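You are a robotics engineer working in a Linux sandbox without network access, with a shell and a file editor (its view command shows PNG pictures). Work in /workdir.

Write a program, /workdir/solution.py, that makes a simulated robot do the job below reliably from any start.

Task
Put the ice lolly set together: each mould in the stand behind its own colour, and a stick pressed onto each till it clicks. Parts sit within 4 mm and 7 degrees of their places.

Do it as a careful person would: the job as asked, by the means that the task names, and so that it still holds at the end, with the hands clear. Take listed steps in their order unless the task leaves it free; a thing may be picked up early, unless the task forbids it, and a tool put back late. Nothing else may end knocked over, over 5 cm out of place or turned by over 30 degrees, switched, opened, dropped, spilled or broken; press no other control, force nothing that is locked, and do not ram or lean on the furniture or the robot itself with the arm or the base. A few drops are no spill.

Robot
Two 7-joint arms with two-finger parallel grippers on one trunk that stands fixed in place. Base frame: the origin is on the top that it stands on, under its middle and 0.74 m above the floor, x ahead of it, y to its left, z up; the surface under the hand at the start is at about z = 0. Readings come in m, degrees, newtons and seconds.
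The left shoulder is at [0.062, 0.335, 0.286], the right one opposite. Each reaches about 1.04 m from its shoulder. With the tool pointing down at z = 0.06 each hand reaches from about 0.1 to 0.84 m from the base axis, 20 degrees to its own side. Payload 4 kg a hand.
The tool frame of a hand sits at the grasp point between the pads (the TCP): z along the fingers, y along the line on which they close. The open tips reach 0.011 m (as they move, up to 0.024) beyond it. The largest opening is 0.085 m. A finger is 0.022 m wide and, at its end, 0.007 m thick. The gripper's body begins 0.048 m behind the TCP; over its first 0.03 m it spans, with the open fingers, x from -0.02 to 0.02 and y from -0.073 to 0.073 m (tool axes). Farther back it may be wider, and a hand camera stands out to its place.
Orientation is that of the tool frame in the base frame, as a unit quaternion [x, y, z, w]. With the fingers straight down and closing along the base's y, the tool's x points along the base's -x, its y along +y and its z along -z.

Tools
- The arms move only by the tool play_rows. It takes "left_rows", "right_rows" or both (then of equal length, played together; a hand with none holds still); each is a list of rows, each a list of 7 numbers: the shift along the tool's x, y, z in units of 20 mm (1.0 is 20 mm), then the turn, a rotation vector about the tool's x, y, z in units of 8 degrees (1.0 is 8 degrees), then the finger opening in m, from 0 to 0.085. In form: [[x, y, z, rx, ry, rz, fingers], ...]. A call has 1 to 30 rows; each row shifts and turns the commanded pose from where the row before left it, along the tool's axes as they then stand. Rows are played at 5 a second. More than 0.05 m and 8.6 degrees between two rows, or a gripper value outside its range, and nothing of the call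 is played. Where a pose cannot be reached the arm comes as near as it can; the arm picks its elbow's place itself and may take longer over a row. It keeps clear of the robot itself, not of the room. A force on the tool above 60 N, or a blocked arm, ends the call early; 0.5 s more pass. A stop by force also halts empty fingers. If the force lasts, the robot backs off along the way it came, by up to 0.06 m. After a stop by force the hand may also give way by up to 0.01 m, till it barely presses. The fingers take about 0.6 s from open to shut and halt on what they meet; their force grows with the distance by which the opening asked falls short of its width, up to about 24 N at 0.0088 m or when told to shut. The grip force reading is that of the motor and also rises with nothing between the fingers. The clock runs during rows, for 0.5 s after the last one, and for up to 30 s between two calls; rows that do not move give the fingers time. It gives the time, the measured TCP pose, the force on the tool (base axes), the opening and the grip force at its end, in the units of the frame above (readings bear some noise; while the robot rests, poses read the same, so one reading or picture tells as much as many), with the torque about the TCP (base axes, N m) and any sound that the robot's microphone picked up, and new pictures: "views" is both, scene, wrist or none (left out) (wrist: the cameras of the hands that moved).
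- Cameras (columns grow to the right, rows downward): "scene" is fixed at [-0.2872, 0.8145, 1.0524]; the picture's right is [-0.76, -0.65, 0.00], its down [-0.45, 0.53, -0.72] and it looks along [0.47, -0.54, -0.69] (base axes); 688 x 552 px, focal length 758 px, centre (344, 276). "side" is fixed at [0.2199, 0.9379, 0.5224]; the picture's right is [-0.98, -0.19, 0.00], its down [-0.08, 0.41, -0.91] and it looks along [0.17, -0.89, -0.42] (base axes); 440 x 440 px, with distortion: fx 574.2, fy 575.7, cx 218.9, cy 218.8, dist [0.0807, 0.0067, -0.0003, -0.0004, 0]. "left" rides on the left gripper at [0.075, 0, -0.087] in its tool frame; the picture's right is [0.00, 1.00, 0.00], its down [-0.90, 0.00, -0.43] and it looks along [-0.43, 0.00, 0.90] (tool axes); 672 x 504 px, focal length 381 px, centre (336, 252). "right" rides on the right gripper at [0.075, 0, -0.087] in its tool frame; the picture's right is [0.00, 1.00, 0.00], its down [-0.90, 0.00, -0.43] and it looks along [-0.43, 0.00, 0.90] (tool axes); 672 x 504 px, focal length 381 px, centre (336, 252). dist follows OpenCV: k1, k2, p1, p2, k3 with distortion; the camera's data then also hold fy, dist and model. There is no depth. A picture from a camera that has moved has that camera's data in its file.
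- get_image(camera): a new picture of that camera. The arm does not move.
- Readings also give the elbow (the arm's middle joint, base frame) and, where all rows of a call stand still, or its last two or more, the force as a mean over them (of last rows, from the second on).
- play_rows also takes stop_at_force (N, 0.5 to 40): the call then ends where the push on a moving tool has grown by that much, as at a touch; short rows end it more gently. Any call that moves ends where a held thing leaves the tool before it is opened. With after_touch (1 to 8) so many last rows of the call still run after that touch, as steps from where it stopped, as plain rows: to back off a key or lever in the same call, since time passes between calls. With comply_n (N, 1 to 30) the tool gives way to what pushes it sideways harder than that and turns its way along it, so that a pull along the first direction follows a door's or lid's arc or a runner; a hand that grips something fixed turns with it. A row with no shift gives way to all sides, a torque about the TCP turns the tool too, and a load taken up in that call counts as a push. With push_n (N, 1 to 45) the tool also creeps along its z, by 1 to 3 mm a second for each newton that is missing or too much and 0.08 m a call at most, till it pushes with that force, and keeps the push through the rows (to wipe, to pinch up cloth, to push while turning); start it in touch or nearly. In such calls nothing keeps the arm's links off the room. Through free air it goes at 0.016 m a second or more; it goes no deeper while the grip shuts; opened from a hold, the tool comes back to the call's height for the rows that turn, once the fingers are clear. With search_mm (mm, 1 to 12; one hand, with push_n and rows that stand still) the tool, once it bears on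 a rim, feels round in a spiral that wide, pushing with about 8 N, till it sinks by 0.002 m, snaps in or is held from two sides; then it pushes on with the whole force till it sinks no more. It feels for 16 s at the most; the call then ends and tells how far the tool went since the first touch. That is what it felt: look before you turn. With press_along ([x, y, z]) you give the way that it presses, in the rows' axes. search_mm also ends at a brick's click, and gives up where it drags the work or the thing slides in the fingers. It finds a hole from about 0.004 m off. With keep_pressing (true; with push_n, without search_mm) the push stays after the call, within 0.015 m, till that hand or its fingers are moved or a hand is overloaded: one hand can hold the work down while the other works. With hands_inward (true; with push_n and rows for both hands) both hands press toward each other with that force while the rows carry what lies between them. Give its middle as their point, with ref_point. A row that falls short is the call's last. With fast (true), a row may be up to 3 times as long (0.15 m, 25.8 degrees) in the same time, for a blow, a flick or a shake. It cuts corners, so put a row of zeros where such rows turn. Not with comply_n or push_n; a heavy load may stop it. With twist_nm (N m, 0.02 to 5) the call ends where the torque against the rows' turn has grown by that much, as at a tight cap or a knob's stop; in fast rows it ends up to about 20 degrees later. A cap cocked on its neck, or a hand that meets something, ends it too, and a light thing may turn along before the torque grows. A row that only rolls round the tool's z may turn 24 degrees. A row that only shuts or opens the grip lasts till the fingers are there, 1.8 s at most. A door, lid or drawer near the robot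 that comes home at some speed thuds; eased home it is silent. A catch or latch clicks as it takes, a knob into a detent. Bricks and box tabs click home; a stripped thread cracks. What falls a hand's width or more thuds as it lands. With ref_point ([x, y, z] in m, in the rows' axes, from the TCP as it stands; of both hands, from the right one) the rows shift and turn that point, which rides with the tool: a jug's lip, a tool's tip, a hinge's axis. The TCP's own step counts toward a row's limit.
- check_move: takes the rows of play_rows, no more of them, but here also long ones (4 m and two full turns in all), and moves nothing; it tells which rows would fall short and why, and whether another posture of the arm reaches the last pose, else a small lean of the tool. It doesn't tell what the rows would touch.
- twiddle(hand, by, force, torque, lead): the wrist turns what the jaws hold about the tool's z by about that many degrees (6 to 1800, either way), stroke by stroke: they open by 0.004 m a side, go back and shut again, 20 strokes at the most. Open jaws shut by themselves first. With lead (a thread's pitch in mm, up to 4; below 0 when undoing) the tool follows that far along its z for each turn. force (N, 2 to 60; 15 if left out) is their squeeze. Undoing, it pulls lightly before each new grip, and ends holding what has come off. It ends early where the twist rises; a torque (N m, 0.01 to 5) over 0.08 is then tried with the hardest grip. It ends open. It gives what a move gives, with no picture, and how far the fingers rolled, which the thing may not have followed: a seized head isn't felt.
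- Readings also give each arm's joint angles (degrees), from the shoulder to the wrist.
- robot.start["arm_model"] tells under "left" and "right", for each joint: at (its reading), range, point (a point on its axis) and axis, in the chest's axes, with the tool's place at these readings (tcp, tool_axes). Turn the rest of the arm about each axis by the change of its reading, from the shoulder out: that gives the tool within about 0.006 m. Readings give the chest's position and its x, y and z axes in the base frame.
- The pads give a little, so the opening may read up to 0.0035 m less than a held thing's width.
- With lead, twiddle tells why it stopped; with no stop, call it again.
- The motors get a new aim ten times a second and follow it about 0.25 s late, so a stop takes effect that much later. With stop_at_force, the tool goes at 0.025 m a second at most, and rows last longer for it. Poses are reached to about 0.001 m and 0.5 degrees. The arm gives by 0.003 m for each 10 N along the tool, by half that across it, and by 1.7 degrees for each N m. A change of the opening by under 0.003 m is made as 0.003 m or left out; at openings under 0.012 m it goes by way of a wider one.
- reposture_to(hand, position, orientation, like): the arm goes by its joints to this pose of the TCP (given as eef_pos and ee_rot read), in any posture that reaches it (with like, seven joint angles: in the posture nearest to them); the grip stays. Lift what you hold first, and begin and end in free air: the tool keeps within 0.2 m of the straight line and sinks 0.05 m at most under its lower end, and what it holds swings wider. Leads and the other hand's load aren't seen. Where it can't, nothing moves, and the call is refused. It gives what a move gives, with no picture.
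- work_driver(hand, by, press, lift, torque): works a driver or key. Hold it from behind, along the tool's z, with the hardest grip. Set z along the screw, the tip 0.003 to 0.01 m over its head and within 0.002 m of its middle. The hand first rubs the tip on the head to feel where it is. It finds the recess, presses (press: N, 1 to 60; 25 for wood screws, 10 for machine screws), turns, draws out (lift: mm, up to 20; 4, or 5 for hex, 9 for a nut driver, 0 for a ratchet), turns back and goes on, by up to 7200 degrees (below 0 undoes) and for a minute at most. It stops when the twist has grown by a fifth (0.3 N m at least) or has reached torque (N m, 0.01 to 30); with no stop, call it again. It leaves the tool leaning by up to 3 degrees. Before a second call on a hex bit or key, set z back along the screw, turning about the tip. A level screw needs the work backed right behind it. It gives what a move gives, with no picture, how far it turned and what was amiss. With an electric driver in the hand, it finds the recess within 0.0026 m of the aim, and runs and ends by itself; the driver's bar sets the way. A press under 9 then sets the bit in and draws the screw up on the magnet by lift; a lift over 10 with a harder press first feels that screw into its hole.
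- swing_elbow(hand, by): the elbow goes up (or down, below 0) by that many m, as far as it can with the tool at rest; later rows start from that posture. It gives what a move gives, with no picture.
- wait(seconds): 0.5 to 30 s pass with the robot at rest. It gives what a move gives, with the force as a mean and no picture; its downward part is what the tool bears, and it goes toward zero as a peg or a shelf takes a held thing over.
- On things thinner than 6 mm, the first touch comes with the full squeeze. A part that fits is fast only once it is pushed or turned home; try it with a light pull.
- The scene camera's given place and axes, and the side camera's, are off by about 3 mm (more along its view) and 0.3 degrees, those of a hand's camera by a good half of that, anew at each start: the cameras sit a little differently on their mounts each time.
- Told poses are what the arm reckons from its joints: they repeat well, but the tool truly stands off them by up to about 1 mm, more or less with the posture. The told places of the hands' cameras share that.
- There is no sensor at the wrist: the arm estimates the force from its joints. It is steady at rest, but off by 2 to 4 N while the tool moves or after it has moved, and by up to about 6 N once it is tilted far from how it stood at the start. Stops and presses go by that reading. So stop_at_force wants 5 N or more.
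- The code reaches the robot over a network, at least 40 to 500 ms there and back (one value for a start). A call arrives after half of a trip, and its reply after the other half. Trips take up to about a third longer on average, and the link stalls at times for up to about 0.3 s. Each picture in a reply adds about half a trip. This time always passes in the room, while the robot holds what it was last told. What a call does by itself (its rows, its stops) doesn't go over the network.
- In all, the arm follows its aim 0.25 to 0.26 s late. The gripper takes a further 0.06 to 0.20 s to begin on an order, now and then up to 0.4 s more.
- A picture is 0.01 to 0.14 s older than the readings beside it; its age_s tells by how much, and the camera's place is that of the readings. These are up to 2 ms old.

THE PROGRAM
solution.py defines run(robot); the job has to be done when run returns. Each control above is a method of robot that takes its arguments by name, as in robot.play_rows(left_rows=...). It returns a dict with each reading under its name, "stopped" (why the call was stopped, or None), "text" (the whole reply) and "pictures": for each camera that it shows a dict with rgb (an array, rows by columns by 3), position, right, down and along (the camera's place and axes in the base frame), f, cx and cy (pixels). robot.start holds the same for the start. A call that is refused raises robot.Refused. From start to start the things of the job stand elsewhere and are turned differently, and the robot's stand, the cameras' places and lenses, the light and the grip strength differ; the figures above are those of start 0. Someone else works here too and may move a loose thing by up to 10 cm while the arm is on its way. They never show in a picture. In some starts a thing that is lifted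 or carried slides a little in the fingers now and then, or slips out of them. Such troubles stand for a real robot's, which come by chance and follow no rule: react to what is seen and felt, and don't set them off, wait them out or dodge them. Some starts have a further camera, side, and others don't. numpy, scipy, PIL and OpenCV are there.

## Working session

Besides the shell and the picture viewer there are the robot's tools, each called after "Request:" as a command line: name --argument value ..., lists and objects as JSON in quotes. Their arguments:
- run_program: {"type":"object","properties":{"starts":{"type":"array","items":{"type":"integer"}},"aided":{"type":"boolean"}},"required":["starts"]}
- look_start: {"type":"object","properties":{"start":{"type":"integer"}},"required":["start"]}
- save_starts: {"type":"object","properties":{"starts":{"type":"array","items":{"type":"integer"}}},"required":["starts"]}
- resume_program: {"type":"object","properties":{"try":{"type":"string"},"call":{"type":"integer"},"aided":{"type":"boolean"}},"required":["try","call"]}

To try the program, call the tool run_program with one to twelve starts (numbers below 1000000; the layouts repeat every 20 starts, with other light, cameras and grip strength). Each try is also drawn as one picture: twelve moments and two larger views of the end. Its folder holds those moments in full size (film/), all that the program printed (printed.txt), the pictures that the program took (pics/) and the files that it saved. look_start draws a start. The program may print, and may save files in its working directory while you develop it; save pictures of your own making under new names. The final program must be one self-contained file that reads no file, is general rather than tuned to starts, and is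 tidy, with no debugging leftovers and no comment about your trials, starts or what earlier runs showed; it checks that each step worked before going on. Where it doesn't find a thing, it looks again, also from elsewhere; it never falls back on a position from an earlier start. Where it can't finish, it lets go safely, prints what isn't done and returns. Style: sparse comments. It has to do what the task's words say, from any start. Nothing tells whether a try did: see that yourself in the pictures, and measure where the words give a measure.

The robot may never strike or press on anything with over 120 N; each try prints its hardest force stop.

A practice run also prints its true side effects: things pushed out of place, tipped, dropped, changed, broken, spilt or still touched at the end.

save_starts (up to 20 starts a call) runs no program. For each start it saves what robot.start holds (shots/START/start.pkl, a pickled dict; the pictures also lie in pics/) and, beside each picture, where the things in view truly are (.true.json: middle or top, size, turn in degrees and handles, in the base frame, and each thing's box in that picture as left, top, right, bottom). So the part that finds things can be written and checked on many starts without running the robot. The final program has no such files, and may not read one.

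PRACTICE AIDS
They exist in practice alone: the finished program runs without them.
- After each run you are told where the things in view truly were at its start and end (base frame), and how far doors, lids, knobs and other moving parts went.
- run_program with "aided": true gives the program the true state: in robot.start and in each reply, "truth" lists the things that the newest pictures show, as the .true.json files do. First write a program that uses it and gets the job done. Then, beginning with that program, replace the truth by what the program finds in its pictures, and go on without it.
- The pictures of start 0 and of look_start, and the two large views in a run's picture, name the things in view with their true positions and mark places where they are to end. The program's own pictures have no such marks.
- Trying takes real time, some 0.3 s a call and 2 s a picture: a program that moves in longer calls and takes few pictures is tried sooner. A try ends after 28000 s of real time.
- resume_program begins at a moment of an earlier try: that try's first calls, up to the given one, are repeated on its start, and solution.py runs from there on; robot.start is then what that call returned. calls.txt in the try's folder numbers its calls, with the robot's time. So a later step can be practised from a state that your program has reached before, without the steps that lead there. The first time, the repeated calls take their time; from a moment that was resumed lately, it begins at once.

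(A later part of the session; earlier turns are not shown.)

```bash
cd /workdir; cat > summ.py <<'E'
import pickle,json,glob
for s in range(20):
    d=pickle.load(open(f'shots/{s}/start.pkl','rb'))
    T={}
    for f in glob.glob(f'shots/{s}/pics/*.true.json'):
        for t in json.load(open(f))['things']:
            T[(t['name'],tuple(t['centre']))]=t
    print('==',s,list(d['pictures']),d['left_eef_pos'],d['right_eef_pos'],d['chest position'],d['left_ee_rot'],d['right_ee_rot'], d['pictures']['scene']['position'], d['pictures']['left']['f'])
    for k,t in sorted(T.items()):
        print('   ',t['name'],t['centre'],t['size'],t['yaw'],t['foot_top_z'], {a:b for a,b in t.items() if a not in('name','centre','size','yaw','foot_top_z','box','tilt')} or '')
E
python3 summ.py
```

```text
== 0 ['scene', 'right', 'left', 'side'] [0.4881, 0.4021, 0.2656] [0.3736, -0.0426, 0.3394] [-0.0001, -0.0002, 0.2858] [0.001, 1.0, 0.0, 0.0] [0.0, 1.0, -0.001, 0.0] [-0.2872  0.8145  1.0524] 380.6
    green lolly mould [0.26, 0.393, 0.052] [0.028, 0.043, 0.088] 168.0 [0.008, 0.096] 
    lolly set leaflet [0.601, 0.285, 0.133] [0.42, 0.193, 0.265] -91.0 [0.0, 0.265] 
    lolly stand [0.332, 0.122, 0.031] [0.23, 0.09, 0.046] 53.0 [0.008, 0.054] 
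    lolly stick [0.27, -0.16, 0.063] [0.035, 0.05, 0.098] 0.0 [0.014, 0.112] 
    lolly stick [0.317, -0.16, 0.063] [0.035, 0.05, 0.098] 0.0 [0.014, 0.112] 
    lolly stick [0.363, -0.16, 0.063] [0.035, 0.05, 0.098] 0.0 [0.014, 0.112] 
    lolly stick [0.41, -0.16, 0.063] [0.035, 0.05, 0.098] 0.0 [0.014, 0.112] 
    purple lolly mould [0.4, 0.31, 0.052] [0.028, 0.043, 0.088] -90.0 [0.008, 0.096] 
    red lolly mould [0.395, 0.41, 0.052] [0.028, 0.043, 0.088] -90.0 [0.008, 0.096] 
    stick rest [0.34, -0.16, 0.039] [0.12, 0.19, 0.062] -90.0 [0.008, 0.07] 
    teal prep board [0.34, 0.1, 0.004] [0.8, 0.3, 0.008] -90.0 [0.0, 0.008] 
    yellow lolly mould [0.271, 0.31, 0.052] [0.028, 0.043, 0.088] -19.0 [0.008, 0.096] 
== 1 ['scene', 'right', 'left', 'side'] [0.4272, 0.1707, 0.3193] [0.4768, -0.2602, 0.3193] [-0.0001, 0.0001, 0.2857] [0.0, 1.0, 0.0, 0.0] [0.0, 1.0, 0.0, 0.0] [-0.3142 -0.9842  1.3402] 380.6
    green lolly mould [0.255, 0.305, 0.052] [0.028, 0.043, 0.088] -90.0 [0.008, 0.096] 
    lolly set leaflet [0.593, 0.208, 0.133] [0.42, 0.193, 0.265] -90.0 [0.0, 0.265] 
    lolly stand [0.317, 0.025, 0.031] [0.23, 0.09, 0.046] -82.0 [0.008, 0.054] 
    lolly stick [0.244, -0.255, 0.063] [0.035, 0.05, 0.098] 0.0 [0.014, 0.112] 
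    lolly stick [0.291, -0.255, 0.063] [0.035, 0.05, 0.098] 0.0 [0.014, 0.112] 
    lolly stick [0.338, -0.255, 0.063] [0.035, 0.05, 0.098] 0.0 [0.014, 0.112] 
    lolly stick [0.384, -0.255, 0.063] [0.035, 0.05, 0.098] 0.0 [0.014, 0.112] 
    purple lolly mould [0.375, 0.215, 0.052] [0.028, 0.043, 0.088] -90.0 [0.008, 0.096] 
    red lolly mould [0.386, 0.301, 0.052] [0.028, 0.043, 0.088] 161.0 [0.008, 0.096] 
    stick rest [0.314, -0.255, 0.039] [0.12, 0.19, 0.062] -90.0 [0.008, 0.07] 
    teal prep board [0.315, 0.005, 0.004] [0.8, 0.3, 0.008] -90.0 [0.0, 0.008] 
    yellow lolly mould [0.26, 0.205, 0.052] [0.028, 0.043, 0.088] -90.0 [0.008, 0.096] 
== 2 ['scene', 'right', 'left', 'side'] [0.4018, 0.2238, 0.2793] [0.3684, -0.0764, 0.358] [0.0, -0.0001, 0.2858] [0.0, 1.0, 0.0, 0.0] [0.001, 1.0, 0.0, 0.0] [-0.1432 -0.3253  0.8758] 380.6
    green lolly mould [0.23, 0.35, 0.052] [0.028, 0.043, 0.088] -90.0 [0.008, 0.096] 
    lolly set leaflet [0.538, 0.25, 0.133] [0.42, 0.193, 0.265] -90.0 [0.0, 0.265] 
    lolly stand [0.305, 0.083, 0.031] [0.23, 0.09, 0.046] 17.0 [0.008, 0.054] 
    lolly stick [0.22, -0.21, 0.063] [0.035, 0.05, 0.098] 0.0 [0.014, 0.112] 
    lolly stick [0.267, -0.21, 0.063] [0.035, 0.05, 0.098] 0.0 [0.014, 0.112] 
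    lolly stick [0.313, -0.21, 0.063] [0.035, 0.05, 0.098] 0.0 [0.014, 0.112] 
    lolly stick [0.36, -0.21, 0.063] [0.035, 0.05, 0.098] 0.0 [0.014, 0.112] 
    purple lolly mould [0.35, 0.26, 0.052] [0.028, 0.043, 0.088] -90.0 [0.008, 0.096] 
    red lolly mould [0.345, 0.36, 0.052] [0.028, 0.043, 0.088] -90.0 [0.008, 0.096] 
    stick rest [0.29, -0.21, 0.039] [0.12, 0.19, 0.062] -90.0 [0.008, 0.07] 
    teal prep board [0.29, 0.05, 0.004] [0.8, 0.3, 0.008] -90.0 [0.0, 0.008] 
    yellow lolly mould [0.253, 0.243, 0.052] [0.028, 0.043, 0.088] -24.0 [0.008, 0.096] 
== 3 ['scene', 'right', 'left', 'side'] [0.4365, 0.1451, 0.3565] [0.4788, -0.2584, 0.2769] [-0.0, 0.0, 0.2856] [0.0, 1.0, 0.0, 0.0] [0.003, 1.0, 0.001, 0.0] [-0.0975 -0.3406  0.8985] 380.6
    green lolly mould [0.276, 0.301, 0.052] [0.028, 0.043, 0.088] -91.0 [0.008, 0.096] 
    lolly set leaflet [0.595, 0.205, 0.133] [0.42, 0.193, 0.265] -91.0 [0.0, 0.265] 
    lolly stand [0.348, 0.036, 0.031] [0.23, 0.09, 0.046] 108.0 [0.008, 0.054] 
    lolly stick [0.261, -0.259, 0.063] [0.035, 0.05, 0.098] -1.0 [0.014, 0.112] 
    lolly stick [0.307, -0.259, 0.063] [0.035, 0.05, 0.098] -1.0 [0.014, 0.112] 
    lolly stick [0.354, -0.26, 0.063] [0.035, 0.05, 0.098] -1.0 [0.014, 0.112] 
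    lolly stick [0.401, -0.26, 0.063] [0.035, 0.05, 0.098] -1.0 [0.014, 0.112] 
    purple lolly mould [0.395, 0.21, 0.052] [0.028, 0.043, 0.088] -91.0 [0.008, 0.096] 
    red lolly mould [0.391, 0.31, 0.052] [0.028, 0.043, 0.088] -91.0 [0.008, 0.096] 
    stick rest [0.331, -0.26, 0.039] [0.12, 0.19, 0.062] -91.0 [0.008, 0.07] 
    teal prep board [0.333, 0.0, 0.004] [0.8, 0.3, 0.008] -91.0 [0.0, 0.008] 
    yellow lolly mould [0.299, 0.234, 0.052] [0.028, 0.043, 0.088] -173.0 [0.008, 0.096] 
== 4 ['scene', 'right', 'left', 'side'] [0.3977, 0.2313, 0.3097] [0.3684, -0.0763, 0.3475] [0.0, 0.0002, 0.2859] [0.001, 1.0, 0.0, 0.001] [-0.001, 1.0, 0.0, 0.001] [ 0.6148 -0.5685  0.6276] 380.6
    green lolly mould [0.23, 0.35, 0.052] [0.028, 0.043, 0.088] -90.0 [0.008, 0.096] 
    lolly set leaflet [0.552, 0.271, 0.133] [0.42, 0.193, 0.265] -88.0 [0.0, 0.265] 
    lolly stand [0.29, 0.05, 0.031] [0.23, 0.09, 0.046] -90.0 [0.008, 0.054] 
    lolly stick [0.22, -0.21, 0.063] [0.035, 0.05, 0.098] 0.0 [0.014, 0.112] 
    lolly stick [0.267, -0.21, 0.063] [0.035, 0.05, 0.098] 0.0 [0.014, 0.112] 
    lolly stick [0.313, -0.21, 0.063] [0.035, 0.05, 0.098] 0.0 [0.014, 0.112] 
    lolly stick [0.36, -0.21, 0.063] [0.035, 0.05, 0.098] 0.0 [0.014, 0.112] 
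    purple lolly mould [0.35, 0.26, 0.052] [0.028, 0.043, 0.088] -90.0 [0.008, 0.096] 
    red lolly mould [0.34, 0.373, 0.052] [0.028, 0.043, 0.088] -78.0 [0.008, 0.096] 
    stick rest [0.29, -0.21, 0.039] [0.12, 0.19, 0.062] -90.0 [0.008, 0.07] 
    teal prep board [0.29, 0.05, 0.004] [0.8, 0.3, 0.008] -90.0 [0.0, 0.008] 
    yellow lolly mould [0.254, 0.249, 0.052] [0.028, 0.043, 0.088] -111.0 [0.008, 0.096] 
== 5 ['scene', 'right', 'left', 'side'] [0.4896, 0.392, 0.2897] [0.3729, -0.053, 0.3005] [0.0001, 0.0, 0.2858] [0.001, 1.0, 0.0, 0.0] [0.001, 1.0, 0.0, 0.0] [-0.1309 -0.2345  0.887 ] 380.6
    green lolly mould [0.23, 0.4, 0.052] [0.028, 0.043, 0.088] -90.0 [0.008, 0.096] 
    lolly set leaflet [0.554, 0.278, 0.133] [0.42, 0.193, 0.265] -91.0 [0.0, 0.265] 
    lolly stand [0.282, 0.147, 0.031] [0.23, 0.09, 0.046] 2.0 [0.008, 0.054] 
    lolly stick [0.22, -0.16, 0.063] [0.035, 0.05, 0.098] 0.0 [0.014, 0.112] 
    lolly stick [0.267, -0.16, 0.063] [0.035, 0.05, 0.098] 0.0 [0.014, 0.112] 
    lolly stick [0.313, -0.16, 0.063] [0.035, 0.05, 0.098] 0.0 [0.014, 0.112] 
    lolly stick [0.36, -0.16, 0.063] [0.035, 0.05, 0.098] 0.0 [0.014, 0.112] 
    purple lolly mould [0.35, 0.31, 0.052] [0.028, 0.043, 0.088] -90.0 [0.008, 0.096] 
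    red lolly mould [0.345, 0.41, 0.052] [0.028, 0.043, 0.088] -90.0 [0.008, 0.096] 
    stick rest [0.29, -0.16, 0.039] [0.12, 0.19, 0.062] -90.0 [0.008, 0.07] 
    teal prep board [0.29, 0.1, 0.004] [0.8, 0.3, 0.008] -90.0 [0.0, 0.008] 
    yellow lolly mould [0.244, 0.334, 0.052] [0.028, 0.043, 0.088] -123.0 [0.008, 0.096] 
== 6 ['scene', 'right', 'left', 'side'] [0.5269, 0.2704, 0.2943] [0.4313, -0.1605, 0.2847] [-0.0002, -0.0, 0.2858] [0.0, 1.0, -0.001, 0.001] [0.001, 1.0, -0.001, 0.001] [-0.3969  1.2074  0.9924] 380.6
    green lolly mould [0.247, 0.298, 0.052] [0.028, 0.043, 0.088] -88.0 [0.008, 0.096] 
    lolly set leaflet [0.595, 0.123, 0.133] [0.42, 0.193, 0.265] -88.0 [0.0, 0.265] 
    lolly stand [0.314, 0.044, 0.031] [0.23, 0.09, 0.046] -5.0 [0.008, 0.054] 
    lolly stick [0.259, -0.262, 0.063] [0.035, 0.05, 0.098] 2.0 [0.014, 0.112] 
    lolly stick [0.305, -0.26, 0.063] [0.035, 0.05, 0.098] 2.0 [0.014, 0.112] 
    lolly stick [0.352, -0.259, 0.063] [0.035, 0.05, 0.098] 2.0 [0.014, 0.112] 
    lolly stick [0.399, -0.257, 0.063] [0.035, 0.05, 0.098] 2.0 [0.014, 0.112] 
    purple lolly mould [0.356, 0.209, 0.052] [0.028, 0.043, 0.088] -111.0 [0.008, 0.096] 
    red lolly mould [0.362, 0.312, 0.052] [0.028, 0.043, 0.088] -88.0 [0.008, 0.096] 
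    stick rest [0.329, -0.259, 0.039] [0.12, 0.19, 0.062] -88.0 [0.008, 0.07] 
    teal prep board [0.319, 0.0, 0.004] [0.8, 0.3, 0.008] -88.0 [0.0, 0.008] 
    yellow lolly mould [0.256, 0.198, 0.052] [0.028, 0.043, 0.088] -88.0 [0.008, 0.096] 
== 7 ['scene', 'right', 'left', 'side'] [0.5339, 0.2566, 0.2641] [0.4768, -0.2615, 0.2894] [-0.0001, -0.0002, 0.2857] [0.001, 1.0, 0.0, 0.001] [0.001, 1.0, 0.0, 0.001] [-0.1595 -0.4294  0.734 ] 380.6
    green lolly mould [0.254, 0.303, 0.052] [0.028, 0.043, 0.088] -88.0 [0.008, 0.096] 
    lolly set leaflet [0.593, 0.131, 0.133] [0.42, 0.193, 0.265] -90.0 [0.0, 0.265] 
    lolly stand [0.323, 0.004, 0.031] [0.23, 0.09, 0.046] -88.0 [0.008, 0.054] 
    lolly stick [0.26, -0.257, 0.063] [0.035, 0.05, 0.098] 2.0 [0.014, 0.112] 
    lolly stick [0.307, -0.256, 0.063] [0.035, 0.05, 0.098] 2.0 [0.014, 0.112] 
    lolly stick [0.354, -0.255, 0.063] [0.035, 0.05, 0.098] 2.0 [0.014, 0.112] 
    lolly stick [0.4, -0.253, 0.063] [0.035, 0.05, 0.098] 2.0 [0.014, 0.112] 
    purple lolly mould [0.377, 0.216, 0.052] [0.028, 0.043, 0.088] -88.0 [0.008, 0.096] 
    red lolly mould [0.369, 0.316, 0.052] [0.028, 0.043, 0.088] -88.0 [0.008, 0.096] 
    stick rest [0.33, -0.255, 0.039] [0.12, 0.19, 0.062] -88.0 [0.008, 0.07] 
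    teal prep board [0.323, 0.004, 0.004] [0.8, 0.3, 0.008] -88.0 [0.0, 0.008] 
    yellow lolly mould [0.262, 0.203, 0.052] [0.028, 0.043, 0.088] -88.0 [0.008, 0.096] 
== 8 ['scene', 'right', 'left', 'side'] [0.4623, 0.2857, 0.2691] [0.4295, -0.1641, 0.3278] [-0.0, 0.0, 0.2857] [0.0, 1.0, -0.001, 0.001] [0.0, 1.0, 0.0, 0.0] [-0.9186 -1.3609  1.2108] 380.6
    green lolly mould [0.299, 0.343, 0.052] [0.028, 0.043, 0.088] 129.0 [0.008, 0.096] 
    lolly set leaflet [0.598, 0.265, 0.133] [0.42, 0.193, 0.265] -89.0 [0.0, 0.265] 
    lolly stand [0.335, 0.076, 0.031] [0.23, 0.09, 0.046] -175.0 [0.008, 0.054] 
    lolly stick [0.27, -0.21, 0.063] [0.035, 0.05, 0.098] 0.0 [0.014, 0.112] 
    lolly stick [0.317, -0.21, 0.063] [0.035, 0.05, 0.098] 0.0 [0.014, 0.112] 
    lolly stick [0.363, -0.21, 0.063] [0.035, 0.05, 0.098] 0.0 [0.014, 0.112] 
    lolly stick [0.41, -0.21, 0.063] [0.035, 0.05, 0.098] 0.0 [0.014, 0.112] 
    purple lolly mould [0.381, 0.277, 0.052] [0.028, 0.043, 0.088] 34.0 [0.008, 0.096] 
    red lolly mould [0.395, 0.36, 0.052] [0.028, 0.043, 0.088] -90.0 [0.008, 0.096] 
    stick rest [0.34, -0.21, 0.039] [0.12, 0.19, 0.062] -90.0 [0.008, 0.07] 
    teal prep board [0.34, 0.05, 0.004] [0.8, 0.3, 0.008] -90.0 [0.0, 0.008] 
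    yellow lolly mould [0.285, 0.25, 0.052] [0.028, 0.043, 0.088] -90.0 [0.008, 0.096] 
== 9 ['scene', 'right', 'left', 'side'] [0.4279, 0.1682, 0.3369] [0.4283, -0.1677, 0.2593] [0.0001, -0.0001, 0.2858] [0.0, 1.0, 0.0, 0.0] [0.001, 1.0, 0.0, 0.0] [0.8485 0.5416 0.6155] 380.6
    green lolly mould [0.283, 0.31, 0.052] [0.028, 0.043, 0.088] 147.0 [0.008, 0.096] 
    lolly set leaflet [0.595, 0.217, 0.133] [0.42, 0.193, 0.265] -88.0 [0.0, 0.265] 
    lolly stand [0.328, 0.022, 0.031] [0.23, 0.09, 0.046] 75.0 [0.008, 0.054] 
    lolly stick [0.27, -0.26, 0.063] [0.035, 0.05, 0.098] 0.0 [0.014, 0.112] 
    lolly stick [0.317, -0.26, 0.063] [0.035, 0.05, 0.098] 0.0 [0.014, 0.112] 
    lolly stick [0.363, -0.26, 0.063] [0.035, 0.05, 0.098] 0.0 [0.014, 0.112] 
    lolly stick [0.41, -0.26, 0.063] [0.035, 0.05, 0.098] 0.0 [0.014, 0.112] 
    purple lolly mould [0.4, 0.21, 0.052] [0.028, 0.043, 0.088] -90.0 [0.008, 0.096] 
    red lolly mould [0.395, 0.31, 0.052] [0.028, 0.043, 0.088] -90.0 [0.008, 0.096] 
    stick rest [0.34, -0.26, 0.039] [0.12, 0.19, 0.062] -90.0 [0.008, 0.07] 
    teal prep board [0.34, 0.0, 0.004] [0.8, 0.3, 0.008] -90.0 [0.0, 0.008] 
    yellow lolly mould [0.268, 0.218, 0.052] [0.028, 0.043, 0.088] -41.0 [0.008, 0.096] 
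== 10 ['scene', 'right', 'left', 'side'] [0.4108, 0.2067, 0.3024] [0.4264, -0.1723, 0.3515] [0.0, -0.0001, 0.2859] [0.001, 1.0, 0.0, 0.0] [0.0, 1.0, 0.0, 0.0] [-0.9927 -1.1734  1.4087] 380.6
    green lolly mould [0.28, 0.3, 0.052] [0.028, 0.043, 0.088] -90.0 [0.008, 0.096] 
    lolly set leaflet [0.588, 0.2, 0.133] [0.42, 0.193, 0.265] -90.0 [0.0, 0.265] 
    lolly stand [0.33, 0.082, 0.031] [0.23, 0.09, 0.046] -26.0 [0.008, 0.054] 
    lolly stick [0.27, -0.26, 0.063] [0.035, 0.05, 0.098] 0.0 [0.014, 0.112] 
    lolly stick [0.317, -0.26, 0.063] [0.035, 0.05, 0.098] 0.0 [0.014, 0.112] 
    lolly stick [0.363, -0.26, 0.063] [0.035, 0.05, 0.098] 0.0 [0.014, 0.112] 
    lolly stick [0.41, -0.26, 0.063] [0.035, 0.05, 0.098] 0.0 [0.014, 0.112] 
    purple lolly mould [0.4, 0.21, 0.052] [0.028, 0.043, 0.088] -90.0 [0.008, 0.096] 
    red lolly mould [0.401, 0.317, 0.052] [0.028, 0.043, 0.088] -128.0 [0.008, 0.096] 
    stick rest [0.34, -0.26, 0.039] [0.12, 0.19, 0.062] -90.0 [0.008, 0.07] 
    teal prep board [0.34, 0.0, 0.004] [0.8, 0.3, 0.008] -90.0 [0.0, 0.008] 
    yellow lolly mould [0.294, 0.211, 0.052] [0.028, 0.043, 0.088] 115.0 [0.008, 0.096] 
== 11 ['scene', 'right', 'left', 'side'] [0.3553, 0.292, 0.3539] [0.3697, -0.0712, 0.3485] [0.0, -0.0001, 0.2859] [0.001, 1.0, -0.001, 0.0] [0.001, 1.0, 0.001, 0.0] [-0.1882 -0.4174  0.6771] 380.6
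    green lolly mould [0.23, 0.4, 0.052] [0.028, 0.043, 0.088] -90.0 [0.008, 0.096] 
    lolly set leaflet [0.555, 0.23, 0.133] [0.42, 0.193, 0.265] -90.0 [0.0, 0.265] 
    lolly stand [0.29, 0.1, 0.031] [0.23, 0.09, 0.046] -90.0 [0.008, 0.054] 
    lolly stick [0.22, -0.16, 0.063] [0.035, 0.05, 0.098] 0.0 [0.014, 0.112] 
    lolly stick [0.267, -0.16, 0.063] [0.035, 0.05, 0.098] 0.0 [0.014, 0.112] 
    lolly stick [0.313, -0.16, 0.063] [0.035, 0.05, 0.098] 0.0 [0.014, 0.112] 
    lolly stick [0.36, -0.16, 0.063] [0.035, 0.05, 0.098] 0.0 [0.014, 0.112] 
    purple lolly mould [0.35, 0.31, 0.052] [0.028, 0.043, 0.088] -90.0 [0.008, 0.096] 
    red lolly mould [0.345, 0.41, 0.052] [0.028, 0.043, 0.088] -90.0 [0.008, 0.096] 
    stick rest [0.29, -0.16, 0.039] [0.12, 0.19, 0.062] -90.0 [0.008, 0.07] 
    teal prep board [0.29, 0.1, 0.004] [0.8, 0.3, 0.008] -90.0 [0.0, 0.008] 
    yellow lolly mould [0.249, 0.32, 0.052] [0.028, 0.043, 0.088] -161.0 [0.008, 0.096] 
== 12 ['scene', 'right', 'left', 'side'] [0.4807, 0.2544, 0.2583] [0.3617, -0.1024, 0.3577] [0.0001, -0.0, 0.2857] [0.002, 1.0, 0.001, 0.0] [0.0, 1.0, 0.001, 0.0] [0.1391 1.0991 0.8655] 380.6
    green lolly mould [0.271, 0.343, 0.052] [0.028, 0.043, 0.088] -18.0 [0.008, 0.096] 
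    lolly set leaflet [0.588, 0.25, 0.133] [0.42, 0.193, 0.265] -90.0 [0.0, 0.265] 
    lolly stand [0.337, 0.12, 0.031] [0.23, 0.09, 0.046] -161.0 [0.008, 0.054] 
    lolly stick [0.27, -0.21, 0.063] [0.035, 0.05, 0.098] 0.0 [0.014, 0.112] 
    lolly stick [0.317, -0.21, 0.063] [0.035, 0.05, 0.098] 0.0 [0.014, 0.112] 
    lolly stick [0.363, -0.21, 0.063] [0.035, 0.05, 0.098] 0.0 [0.014, 0.112] 
    lolly stick [0.41, -0.21, 0.063] [0.035, 0.05, 0.098] 0.0 [0.014, 0.112] 
    purple lolly mould [0.384, 0.275, 0.052] [0.028, 0.043, 0.088] -29.0 [0.008, 0.096] 
    red lolly mould [0.382, 0.353, 0.052] [0.028, 0.043, 0.088] -46.0 [0.008, 0.096] 
    stick rest [0.34, -0.21, 0.039] [0.12, 0.19, 0.062] -90.0 [0.008, 0.07] 
    teal prep board [0.34, 0.05, 0.004] [0.8, 0.3, 0.008] -90.0 [0.0, 0.008] 
    yellow lolly mould [0.285, 0.25, 0.052] [0.028, 0.043, 0.088] -90.0 [0.008, 0.096] 
== 13 ['scene', 'right', 'left', 'side'] [0.4234, 0.1797, 0.3214] [0.4228, -0.1812, 0.2565] [0.0001, -0.0002, 0.2859] [0.0, 1.0, 0.0, 0.0] [0.0, 1.0, 0.0, 0.0] [-0.2385 -0.4384  0.7611] 380.6
    green lolly mould [0.244, 0.319, 0.052] [0.028, 0.043, 0.088] 51.0 [0.008, 0.096] 
    lolly set leaflet [0.587, 0.319, 0.133] [0.42, 0.193, 0.265] -91.0 [0.0, 0.265] 
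    lolly stand [0.316, 0.031, 0.031] [0.23, 0.09, 0.046] -91.0 [0.008, 0.054] 
    lolly stick [0.244, -0.228, 0.063] [0.035, 0.05, 0.098] -1.0 [0.014, 0.112] 
    lolly stick [0.291, -0.229, 0.063] [0.035, 0.05, 0.098] -1.0 [0.014, 0.112] 
    lolly stick [0.337, -0.229, 0.063] [0.035, 0.05, 0.098] -1.0 [0.014, 0.112] 
    lolly stick [0.384, -0.229, 0.063] [0.035, 0.05, 0.098] -1.0 [0.014, 0.112] 
    purple lolly mould [0.378, 0.241, 0.052] [0.028, 0.043, 0.088] -91.0 [0.008, 0.096] 
    red lolly mould [0.374, 0.341, 0.052] [0.028, 0.043, 0.088] -91.0 [0.008, 0.096] 
    stick rest [0.314, -0.229, 0.039] [0.12, 0.19, 0.062] -91.0 [0.008, 0.07] 
    teal prep board [0.316, 0.031, 0.004] [0.8, 0.3, 0.008] -91.0 [0.0, 0.008] 
    yellow lolly mould [0.244, 0.254, 0.052] [0.028, 0.043, 0.088] -60.0 [0.008, 0.096] 
== 14 ['scene', 'right', 'left', 'side'] [0.3602, 0.1099, 0.3537] [0.4916, -0.2317, 0.3071] [-0.0001, -0.0001, 0.2857] [0.001, 1.0, 0.0, 0.001] [0.001, 1.0, 0.0, 0.0] [-0.9764 -1.2194  1.4045] 380.6
    green lolly mould [0.269, 0.285, 0.052] [0.028, 0.043, 0.088] -90.0 [0.008, 0.096] 
    lolly set leaflet [0.599, 0.187, 0.133] [0.42, 0.193, 0.265] -88.0 [0.0, 0.265] 
    lolly stand [0.345, 0.018, 0.031] [0.23, 0.09, 0.046] 62.0 [0.008, 0.054] 
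    lolly stick [0.263, -0.275, 0.063] [0.035, 0.05, 0.098] 0.0 [0.014, 0.112] 
    lolly stick [0.31, -0.275, 0.063] [0.035, 0.05, 0.098] 0.0 [0.014, 0.112] 
    lolly stick [0.357, -0.274, 0.063] [0.035, 0.05, 0.098] 0.0 [0.014, 0.112] 
    lolly stick [0.403, -0.274, 0.063] [0.035, 0.05, 0.098] 0.0 [0.014, 0.112] 
    purple lolly mould [0.377, 0.181, 0.052] [0.028, 0.043, 0.088] 90.0 [0.008, 0.096] 
    red lolly mould [0.384, 0.296, 0.052] [0.028, 0.043, 0.088] -90.0 [0.008, 0.096] 
    stick rest [0.333, -0.274, 0.039] [0.12, 0.19, 0.062] -90.0 [0.008, 0.07] 
    teal prep board [0.332, -0.014, 0.004] [0.8, 0.3, 0.008] -90.0 [0.0, 0.008] 
    yellow lolly mould [0.275, 0.185, 0.052] [0.028, 0.043, 0.088] -90.0 [0.008, 0.096] 
== 15 ['scene', 'right', 'left', 'side'] [0.5123, 0.3453, 0.282] [0.4437, -0.1218, 0.299] [-0.0001, 0.0001, 0.2859] [0.0, 1.0, 0.0, 0.0] [0.0, 1.0, 0.0, 0.0] [-0.1108 -0.3701  0.8409] 380.6
    green lolly mould [0.242, 0.361, 0.052] [0.028, 0.043, 0.088] 26.0 [0.008, 0.096] 
    lolly set leaflet [0.545, 0.267, 0.133] [0.42, 0.193, 0.265] -92.0 [0.0, 0.265] 
    lolly stand [0.273, 0.055, 0.031] [0.23, 0.09, 0.046] -154.0 [0.008, 0.054] 
    lolly stick [0.22, -0.21, 0.063] [0.035, 0.05, 0.098] 0.0 [0.014, 0.112] 
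    lolly stick [0.267, -0.21, 0.063] [0.035, 0.05, 0.098] 0.0 [0.014, 0.112] 
    lolly stick [0.313, -0.21, 0.063] [0.035, 0.05, 0.098] 0.0 [0.014, 0.112] 
    lolly stick [0.36, -0.21, 0.063] [0.035, 0.05, 0.098] 0.0 [0.014, 0.112] 
    purple lolly mould [0.35, 0.26, 0.052] [0.028, 0.043, 0.088] -90.0 [0.008, 0.096] 
    red lolly mould [0.345, 0.36, 0.052] [0.028, 0.043, 0.088] -90.0 [0.008, 0.096] 
    stick rest [0.29, -0.21, 0.039] [0.12, 0.19, 0.062] -90.0 [0.008, 0.07] 
    teal prep board [0.29, 0.05, 0.004] [0.8, 0.3, 0.008] -90.0 [0.0, 0.008] 
    yellow lolly mould [0.235, 0.25, 0.052] [0.028, 0.043, 0.088] -90.0 [0.008, 0.096] 
== 16 ['scene', 'right', 'left', 'side'] [0.4783, 0.2583, 0.2693] [0.3653, -0.0868, 0.3489] [-0.0, 0.0001, 0.286] [0.0, 1.0, 0.0, 0.0] [0.0, 1.0, 0.001, 0.0] [-0.0663 -0.321   0.9116] 380.6
    green lolly mould [0.231, 0.36, 0.052] [0.028, 0.043, 0.088] 0.0 [0.008, 0.096] 
    lolly set leaflet [0.546, 0.277, 0.133] [0.42, 0.193, 0.265] -90.0 [0.0, 0.265] 
    lolly stand [0.289, 0.033, 0.031] [0.23, 0.09, 0.046] -17.0 [0.008, 0.054] 
    lolly stick [0.22, -0.21, 0.063] [0.035, 0.05, 0.098] 0.0 [0.014, 0.112] 
    lolly stick [0.267, -0.21, 0.063] [0.035, 0.05, 0.098] 0.0 [0.014, 0.112] 
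    lolly stick [0.313, -0.21, 0.063] [0.035, 0.05, 0.098] 0.0 [0.014, 0.112] 
    lolly stick [0.36, -0.21, 0.063] [0.035, 0.05, 0.098] 0.0 [0.014, 0.112] 
    purple lolly mould [0.35, 0.26, 0.052] [0.028, 0.043, 0.088] -90.0 [0.008, 0.096] 
    red lolly mould [0.361, 0.344, 0.052] [0.028, 0.043, 0.088] 158.0 [0.008, 0.096] 
    stick rest [0.29, -0.21, 0.039] [0.12, 0.19, 0.062] -90.0 [0.008, 0.07] 
    teal prep board [0.29, 0.05, 0.004] [0.8, 0.3, 0.008] -90.0 [0.0, 0.008] 
    yellow lolly mould [0.235, 0.25, 0.052] [0.028, 0.043, 0.088] -90.0 [0.008, 0.096] 
== 17 ['scene', 'right', 'left', 'side'] [0.3939, 0.238, 0.3451] [0.3677, -0.0807, 0.3541] [0.0, 0.0, 0.2856] [0.0, 1.0, 0.0, 0.0] [0.001, 1.0, 0.0, 0.0] [-0.3126  1.1785  1.2432] 380.6
    green lolly mould [0.28, 0.35, 0.052] [0.028, 0.043, 0.088] -90.0 [0.008, 0.096] 
    lolly set leaflet [0.603, 0.249, 0.133] [0.42, 0.193, 0.265] -91.0 [0.0, 0.265] 
    lolly stand [0.32, 0.071, 0.031] [0.23, 0.09, 0.046] -52.0 [0.008, 0.054] 
    lolly stick [0.27, -0.21, 0.063] [0.035, 0.05, 0.098] 0.0 [0.014, 0.112] 
    lolly stick [0.317, -0.21, 0.063] [0.035, 0.05, 0.098] 0.0 [0.014, 0.112] 
    lolly stick [0.363, -0.21, 0.063] [0.035, 0.05, 0.098] 0.0 [0.014, 0.112] 
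    lolly stick [0.41, -0.21, 0.063] [0.035, 0.05, 0.098] 0.0 [0.014, 0.112] 
    purple lolly mould [0.4, 0.26, 0.052] [0.028, 0.043, 0.088] -90.0 [0.008, 0.096] 
    red lolly mould [0.395, 0.36, 0.052] [0.028, 0.043, 0.088] -90.0 [0.008, 0.096] 
    stick rest [0.34, -0.21, 0.039] [0.12, 0.19, 0.062] -90.0 [0.008, 0.07] 
    teal prep board [0.34, 0.05, 0.004] [0.8, 0.3, 0.008] -90.0 [0.0, 0.008] 
    yellow lolly mould [0.297, 0.253, 0.052] [0.028, 0.043, 0.088] 96.0 [0.008, 0.096] 
== 18 ['scene', 'right', 'left', 'side'] [0.5165, 0.372, 0.2922] [0.4508, -0.0899, 0.2644] [0.0, 0.0001, 0.286] [0.001, 1.0, -0.001, 0.0] [0.0, 1.0, 0.0, 0.0] [-0.2098 -0.3688  0.7132] 380.6
    green lolly mould [0.273, 0.387, 0.052] [0.028, 0.043, 0.088] -27.0 [0.008, 0.096] 
    lolly set leaflet [0.588, 0.3, 0.133] [0.42, 0.193, 0.265] -90.0 [0.0, 0.265] 
    lolly stand [0.329, 0.153, 0.031] [0.23, 0.09, 0.046] -3.0 [0.008, 0.054] 
    lolly stick [0.27, -0.16, 0.063] [0.035, 0.05, 0.098] 0.0 [0.014, 0.112] 
    lolly stick [0.317, -0.16, 0.063] [0.035, 0.05, 0.098] 0.0 [0.014, 0.112] 
    lolly stick [0.363, -0.16, 0.063] [0.035, 0.05, 0.098] 0.0 [0.014, 0.112] 
    lolly stick [0.41, -0.16, 0.063] [0.035, 0.05, 0.098] 0.0 [0.014, 0.112] 
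    purple lolly mould [0.387, 0.294, 0.052] [0.028, 0.043, 0.088] -71.0 [0.008, 0.096] 
    red lolly mould [0.395, 0.41, 0.052] [0.028, 0.043, 0.088] -90.0 [0.008, 0.096] 
    stick rest [0.34, -0.16, 0.039] [0.12, 0.19, 0.062] -90.0 [0.008, 0.07] 
    teal prep board [0.34, 0.1, 0.004] [0.8, 0.3, 0.008] -90.0 [0.0, 0.008] 
    yellow lolly mould [0.284, 0.283, 0.052] [0.028, 0.043, 0.088] 152.0 [0.008, 0.096] 
== 19 ['scene', 'right', 'left', 'side'] [0.3883, 0.2462, 0.3544] [0.4343, -0.1502, 0.2941] [-0.0, 0.0, 0.2859] [0.0, 1.0, 0.0, 0.0] [0.0, 1.0, 0.0, 0.0] [-0.1948 -0.353   0.8704] 380.6
    green lolly mould [0.219, 0.368, 0.052] [0.028, 0.043, 0.088] 120.0 [0.008, 0.096] 
    lolly set leaflet [0.554, 0.284, 0.133] [0.42, 0.193, 0.265] -90.0 [0.0, 0.265] 
    lolly stand [0.275, 0.049, 0.031] [0.23, 0.09, 0.046] -90.0 [0.008, 0.054] 
    lolly stick [0.206, -0.211, 0.063] [0.035, 0.05, 0.098] 0.0 [0.014, 0.112] 
    lolly stick [0.252, -0.211, 0.063] [0.035, 0.05, 0.098] 0.0 [0.014, 0.112] 
    lolly stick [0.299, -0.211, 0.063] [0.035, 0.05, 0.098] 0.0 [0.014, 0.112] 
    lolly stick [0.346, -0.211, 0.063] [0.035, 0.05, 0.098] 0.0 [0.014, 0.112] 
    purple lolly mould [0.334, 0.259, 0.052] [0.028, 0.043, 0.088] -90.0 [0.008, 0.096] 
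    red lolly mould [0.329, 0.359, 0.052] [0.028, 0.043, 0.088] -90.0 [0.008, 0.096] 
    stick rest [0.276, -0.211, 0.039] [0.12, 0.19, 0.062] -90.0 [0.008, 0.07] 
    teal prep board [0.275, 0.049, 0.004] [0.8, 0.3, 0.008] -90.0 [0.0, 0.008] 
    yellow lolly mould [0.2, 0.257, 0.052] [0.028, 0.043, 0.088] 128.0 [0.008, 0.096] 
```

```bash
cd /workdir; python3 -c "
from PIL import Image
for n,rng in enumerate([range(0,6),range(6,12),range(12,18)]):
    W=Image.new('RGB',(688*3,552*2))
    for i,s in enumerate(rng):
        W.paste(Image.open(f'shots/{s}/pics/000_scene.png').resize((688,552)),((i%3)*688,(i//3)*552))
    W.save(f'm{n}.png')
"
```

```text
(no output)
```

View /workdir/m0.png

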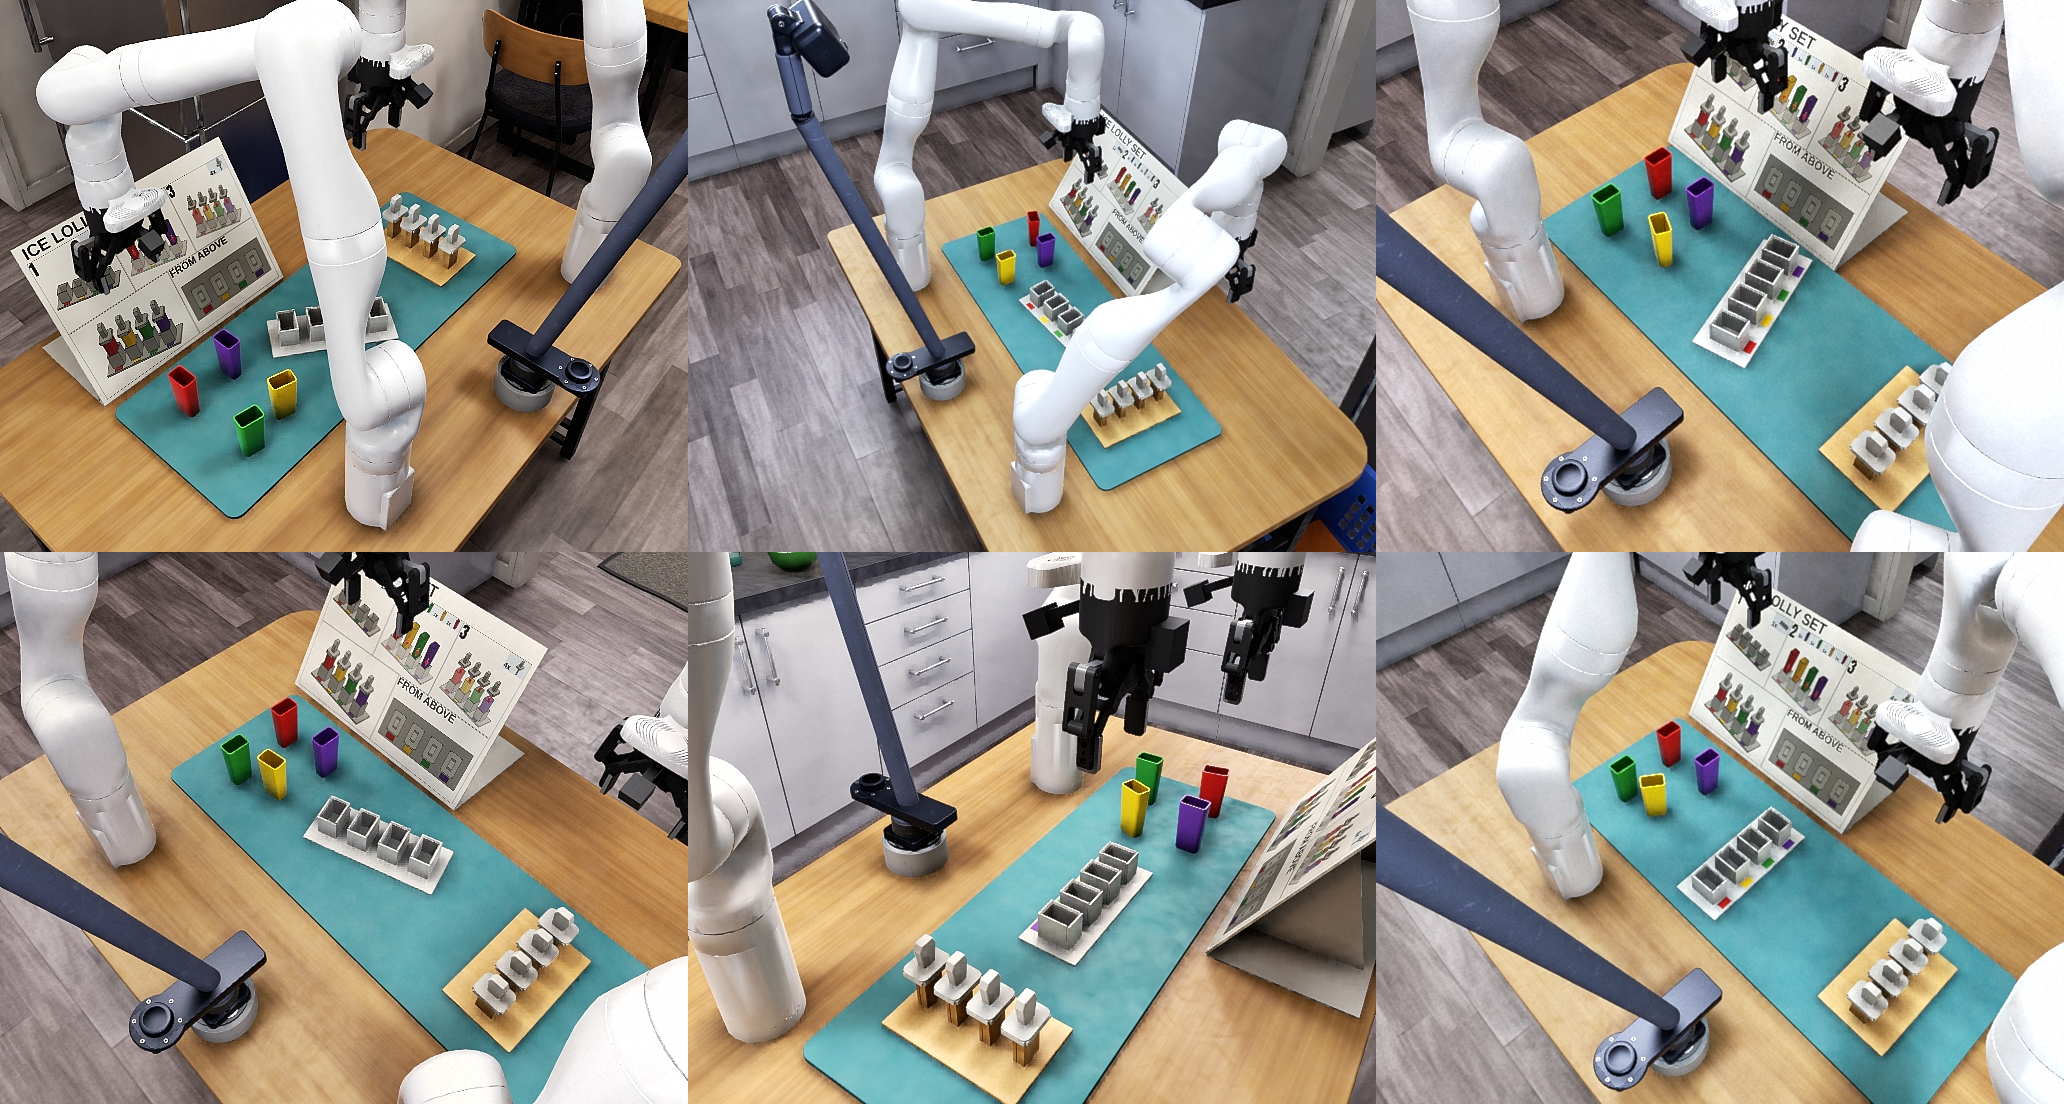

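View /workdir/m1.png

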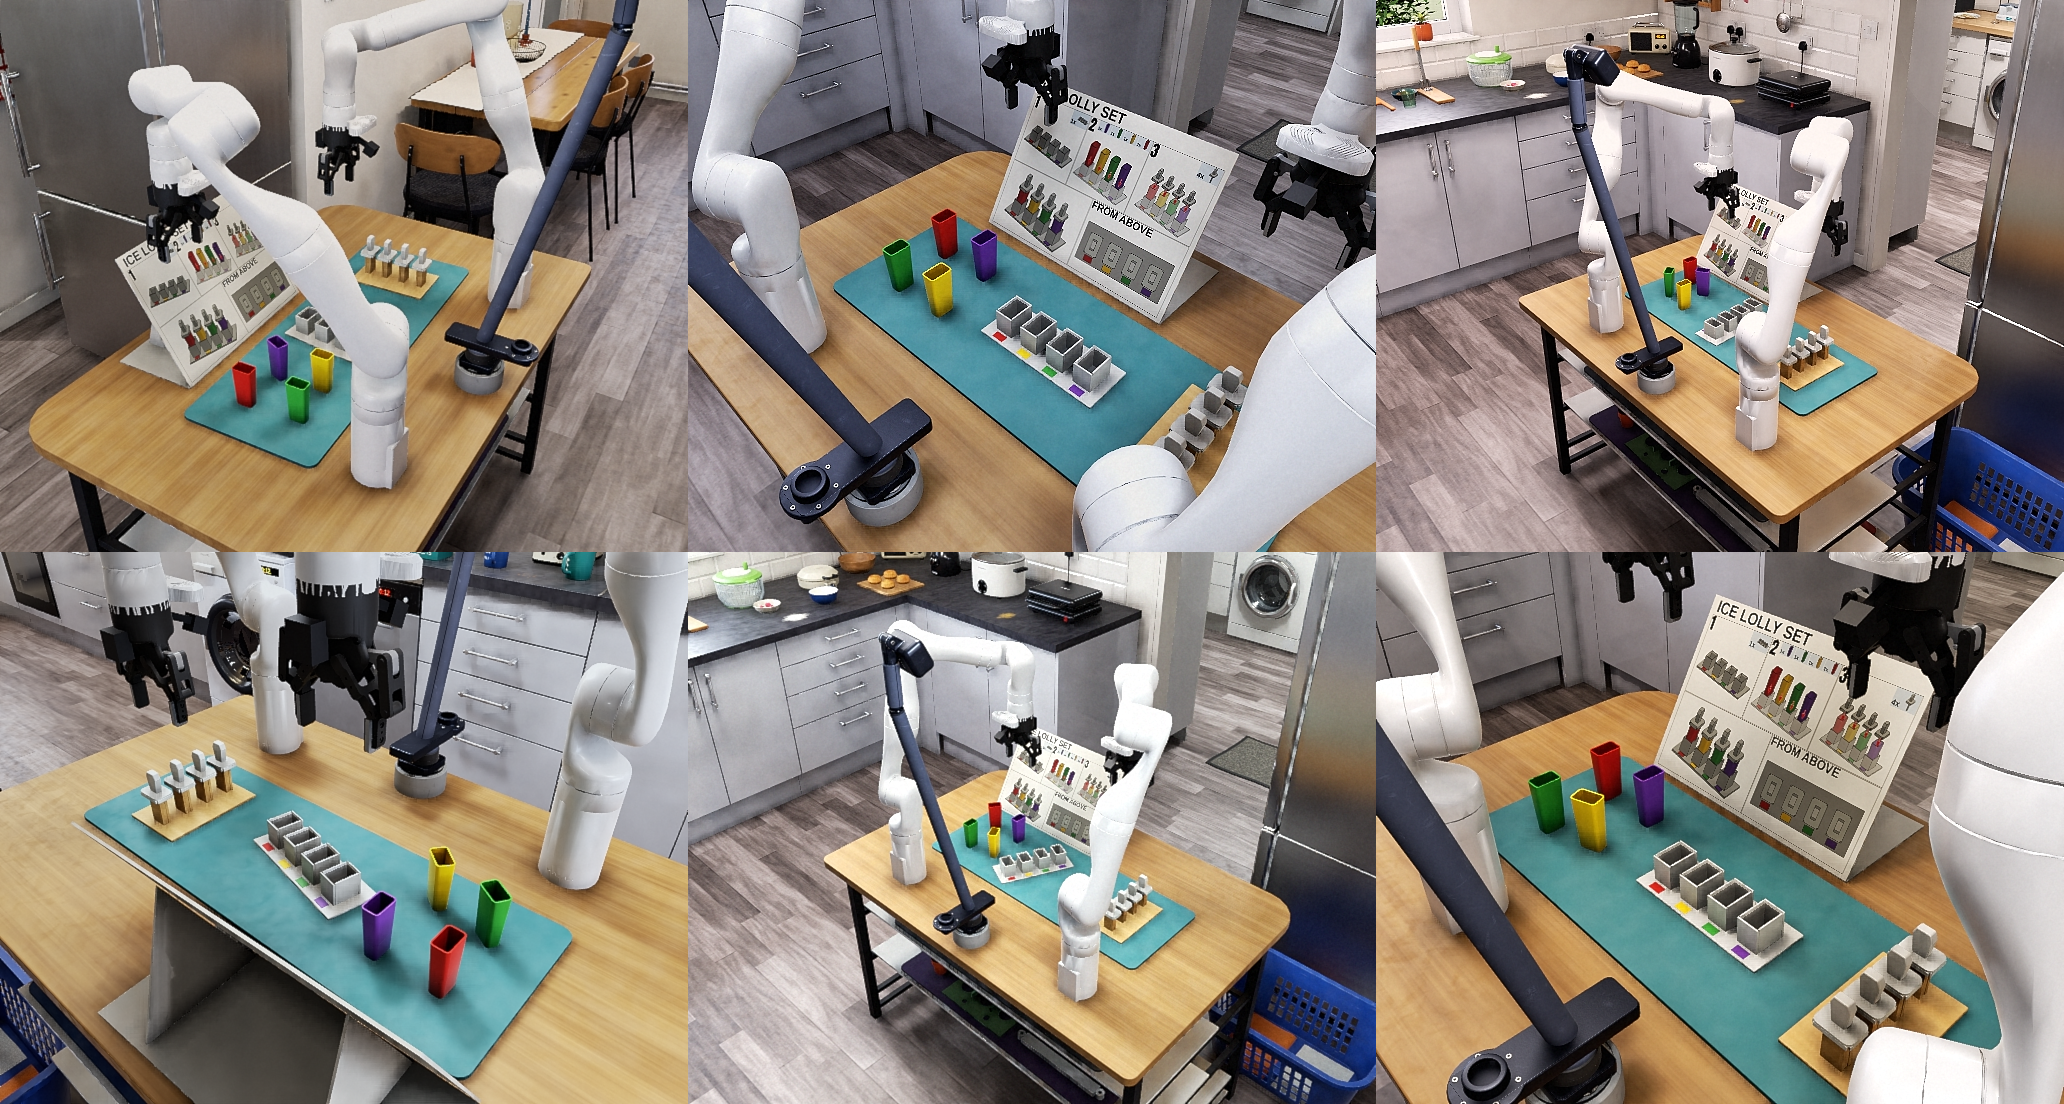

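```bash
cd /workdir; mkdir -p dev; cat > dev/base.py <<'E'
import numpy as np, cv2, pickle
from scipy.spatial.transform import Rotation as Rot

def down(yaw, lean=0.0):
    return Rot.from_euler('z', yaw, degrees=True) * Rot.from_quat([0, 1, 0, 0]) * Rot.from_euler('y', lean, degrees=True)

class Hand:
    def __init__(s, robot, side, st):
        s.robot, s.side, s.st = robot, side, st
        s.opening = 0.085
    @property
    def r(s): return s.st['r']
    @property
    def pos(s): return np.array(s.r[s.side + '_eef_pos'])
    @property
    def rot(s): return Rot.from_quat(s.r[s.side + '_ee_rot'])
    def rows(s, p1, r1, step=0.04, turn=8.0, p0=None, r0=None):
        p0 = s.pos if p0 is None else p0
        r0 = s.rot if r0 is None else r0
        rv = (r0.inv() * r1).as_rotvec()
        n = int(max(1, np.ceil(np.linalg.norm(p1 - p0) / step), np.ceil(np.degrees(np.linalg.norm(rv)) / turn)))
        out = []
        for i in range(n):
            ri = r0 * Rot.from_rotvec(rv * i / n)
            out.append(list(map(float, [*(ri.inv().apply((p1 - p0) / n) / 0.02), *(np.degrees(rv / n) / 8), s.opening])))
        return out
    def play(s, rows, **kw):
        kw.setdefault('views', 'none')
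        while rows:
            k = dict(kw)
            if len(rows) > 30: k['views'] = 'none'
            s.st['r'] = s.robot.play_rows(**{s.side + '_rows': rows[:30]}, **k)
            rows = rows[30:]
            if s.r['stopped']: break
        return s.r
    def go(s, p, r, step=0.04, **kw):
        return s.play(s.rows(np.array(p, float), r, step), **kw)
def truth(r):
    return r.get('truth')
E
cat > dev/ex1.py <<'E'
def run(robot):
    st = {'r': robot.start}
    L, R = Hand(robot, 'left', st), Hand(robot, 'right', st)
    print(robot.start['truth'])
    log = []
    def shot(h, p, r, name):
        h.go(p, r)
        print(name, 'asked', p, 'got', h.pos, (h.rot.inv()*r).as_rotvec(degrees=True).round(2), h.r['stopped'], h.r[h.side+'_joint angles'])
        g = robot.get_image(camera=h.side)
        log.append((name, g, h.r))
    shot(L, [0.35, 0.35, 0.3], down(0), 'a')
    shot(R, [0.36, -0.21, 0.2], down(0), 'b')
    print(log[-1][1].keys(), log[-1][1]['text'])
    shot(R, [0.30, -0.21, 0.15], down(0), 'c')
    shot(R, [0.34, -0.25, 0.15], down(90), 'd')
    shot(R, [0.34, -0.27, 0.15], down(90, -30), 'e')
    shot(R, [0.34, -0.30, 0.12], down(90, -50), 'f')
    shot(R, [0.34, -0.3, 0.3], down(0), 'g')
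    shot(L, [0.33, 0.30, 0.17], down(0), 'h')
    shot(L, [0.33, 0.05, 0.25], down(0), 'i')
    shot(L, [0.33, 0.05, 0.13], down(0), 'j')
    shot(L, [0.33, 0.05, 0.13], down(-90), 'k')
    shot(L, [0.36, 0.05, 0.25], down(0, -40), 'l')
    pickle.dump(log, open('log.pkl', 'wb'))
E
cat dev/base.py dev/ex1.py > solution.py; python3 -c "
exec(open('dev/base.py').read())
print(down(0,-30).as_matrix().round(2))"
```

```text
[[-0.87  0.    0.5 ]
 [ 0.    1.    0.  ]
 [-0.5   0.   -0.87]]
```

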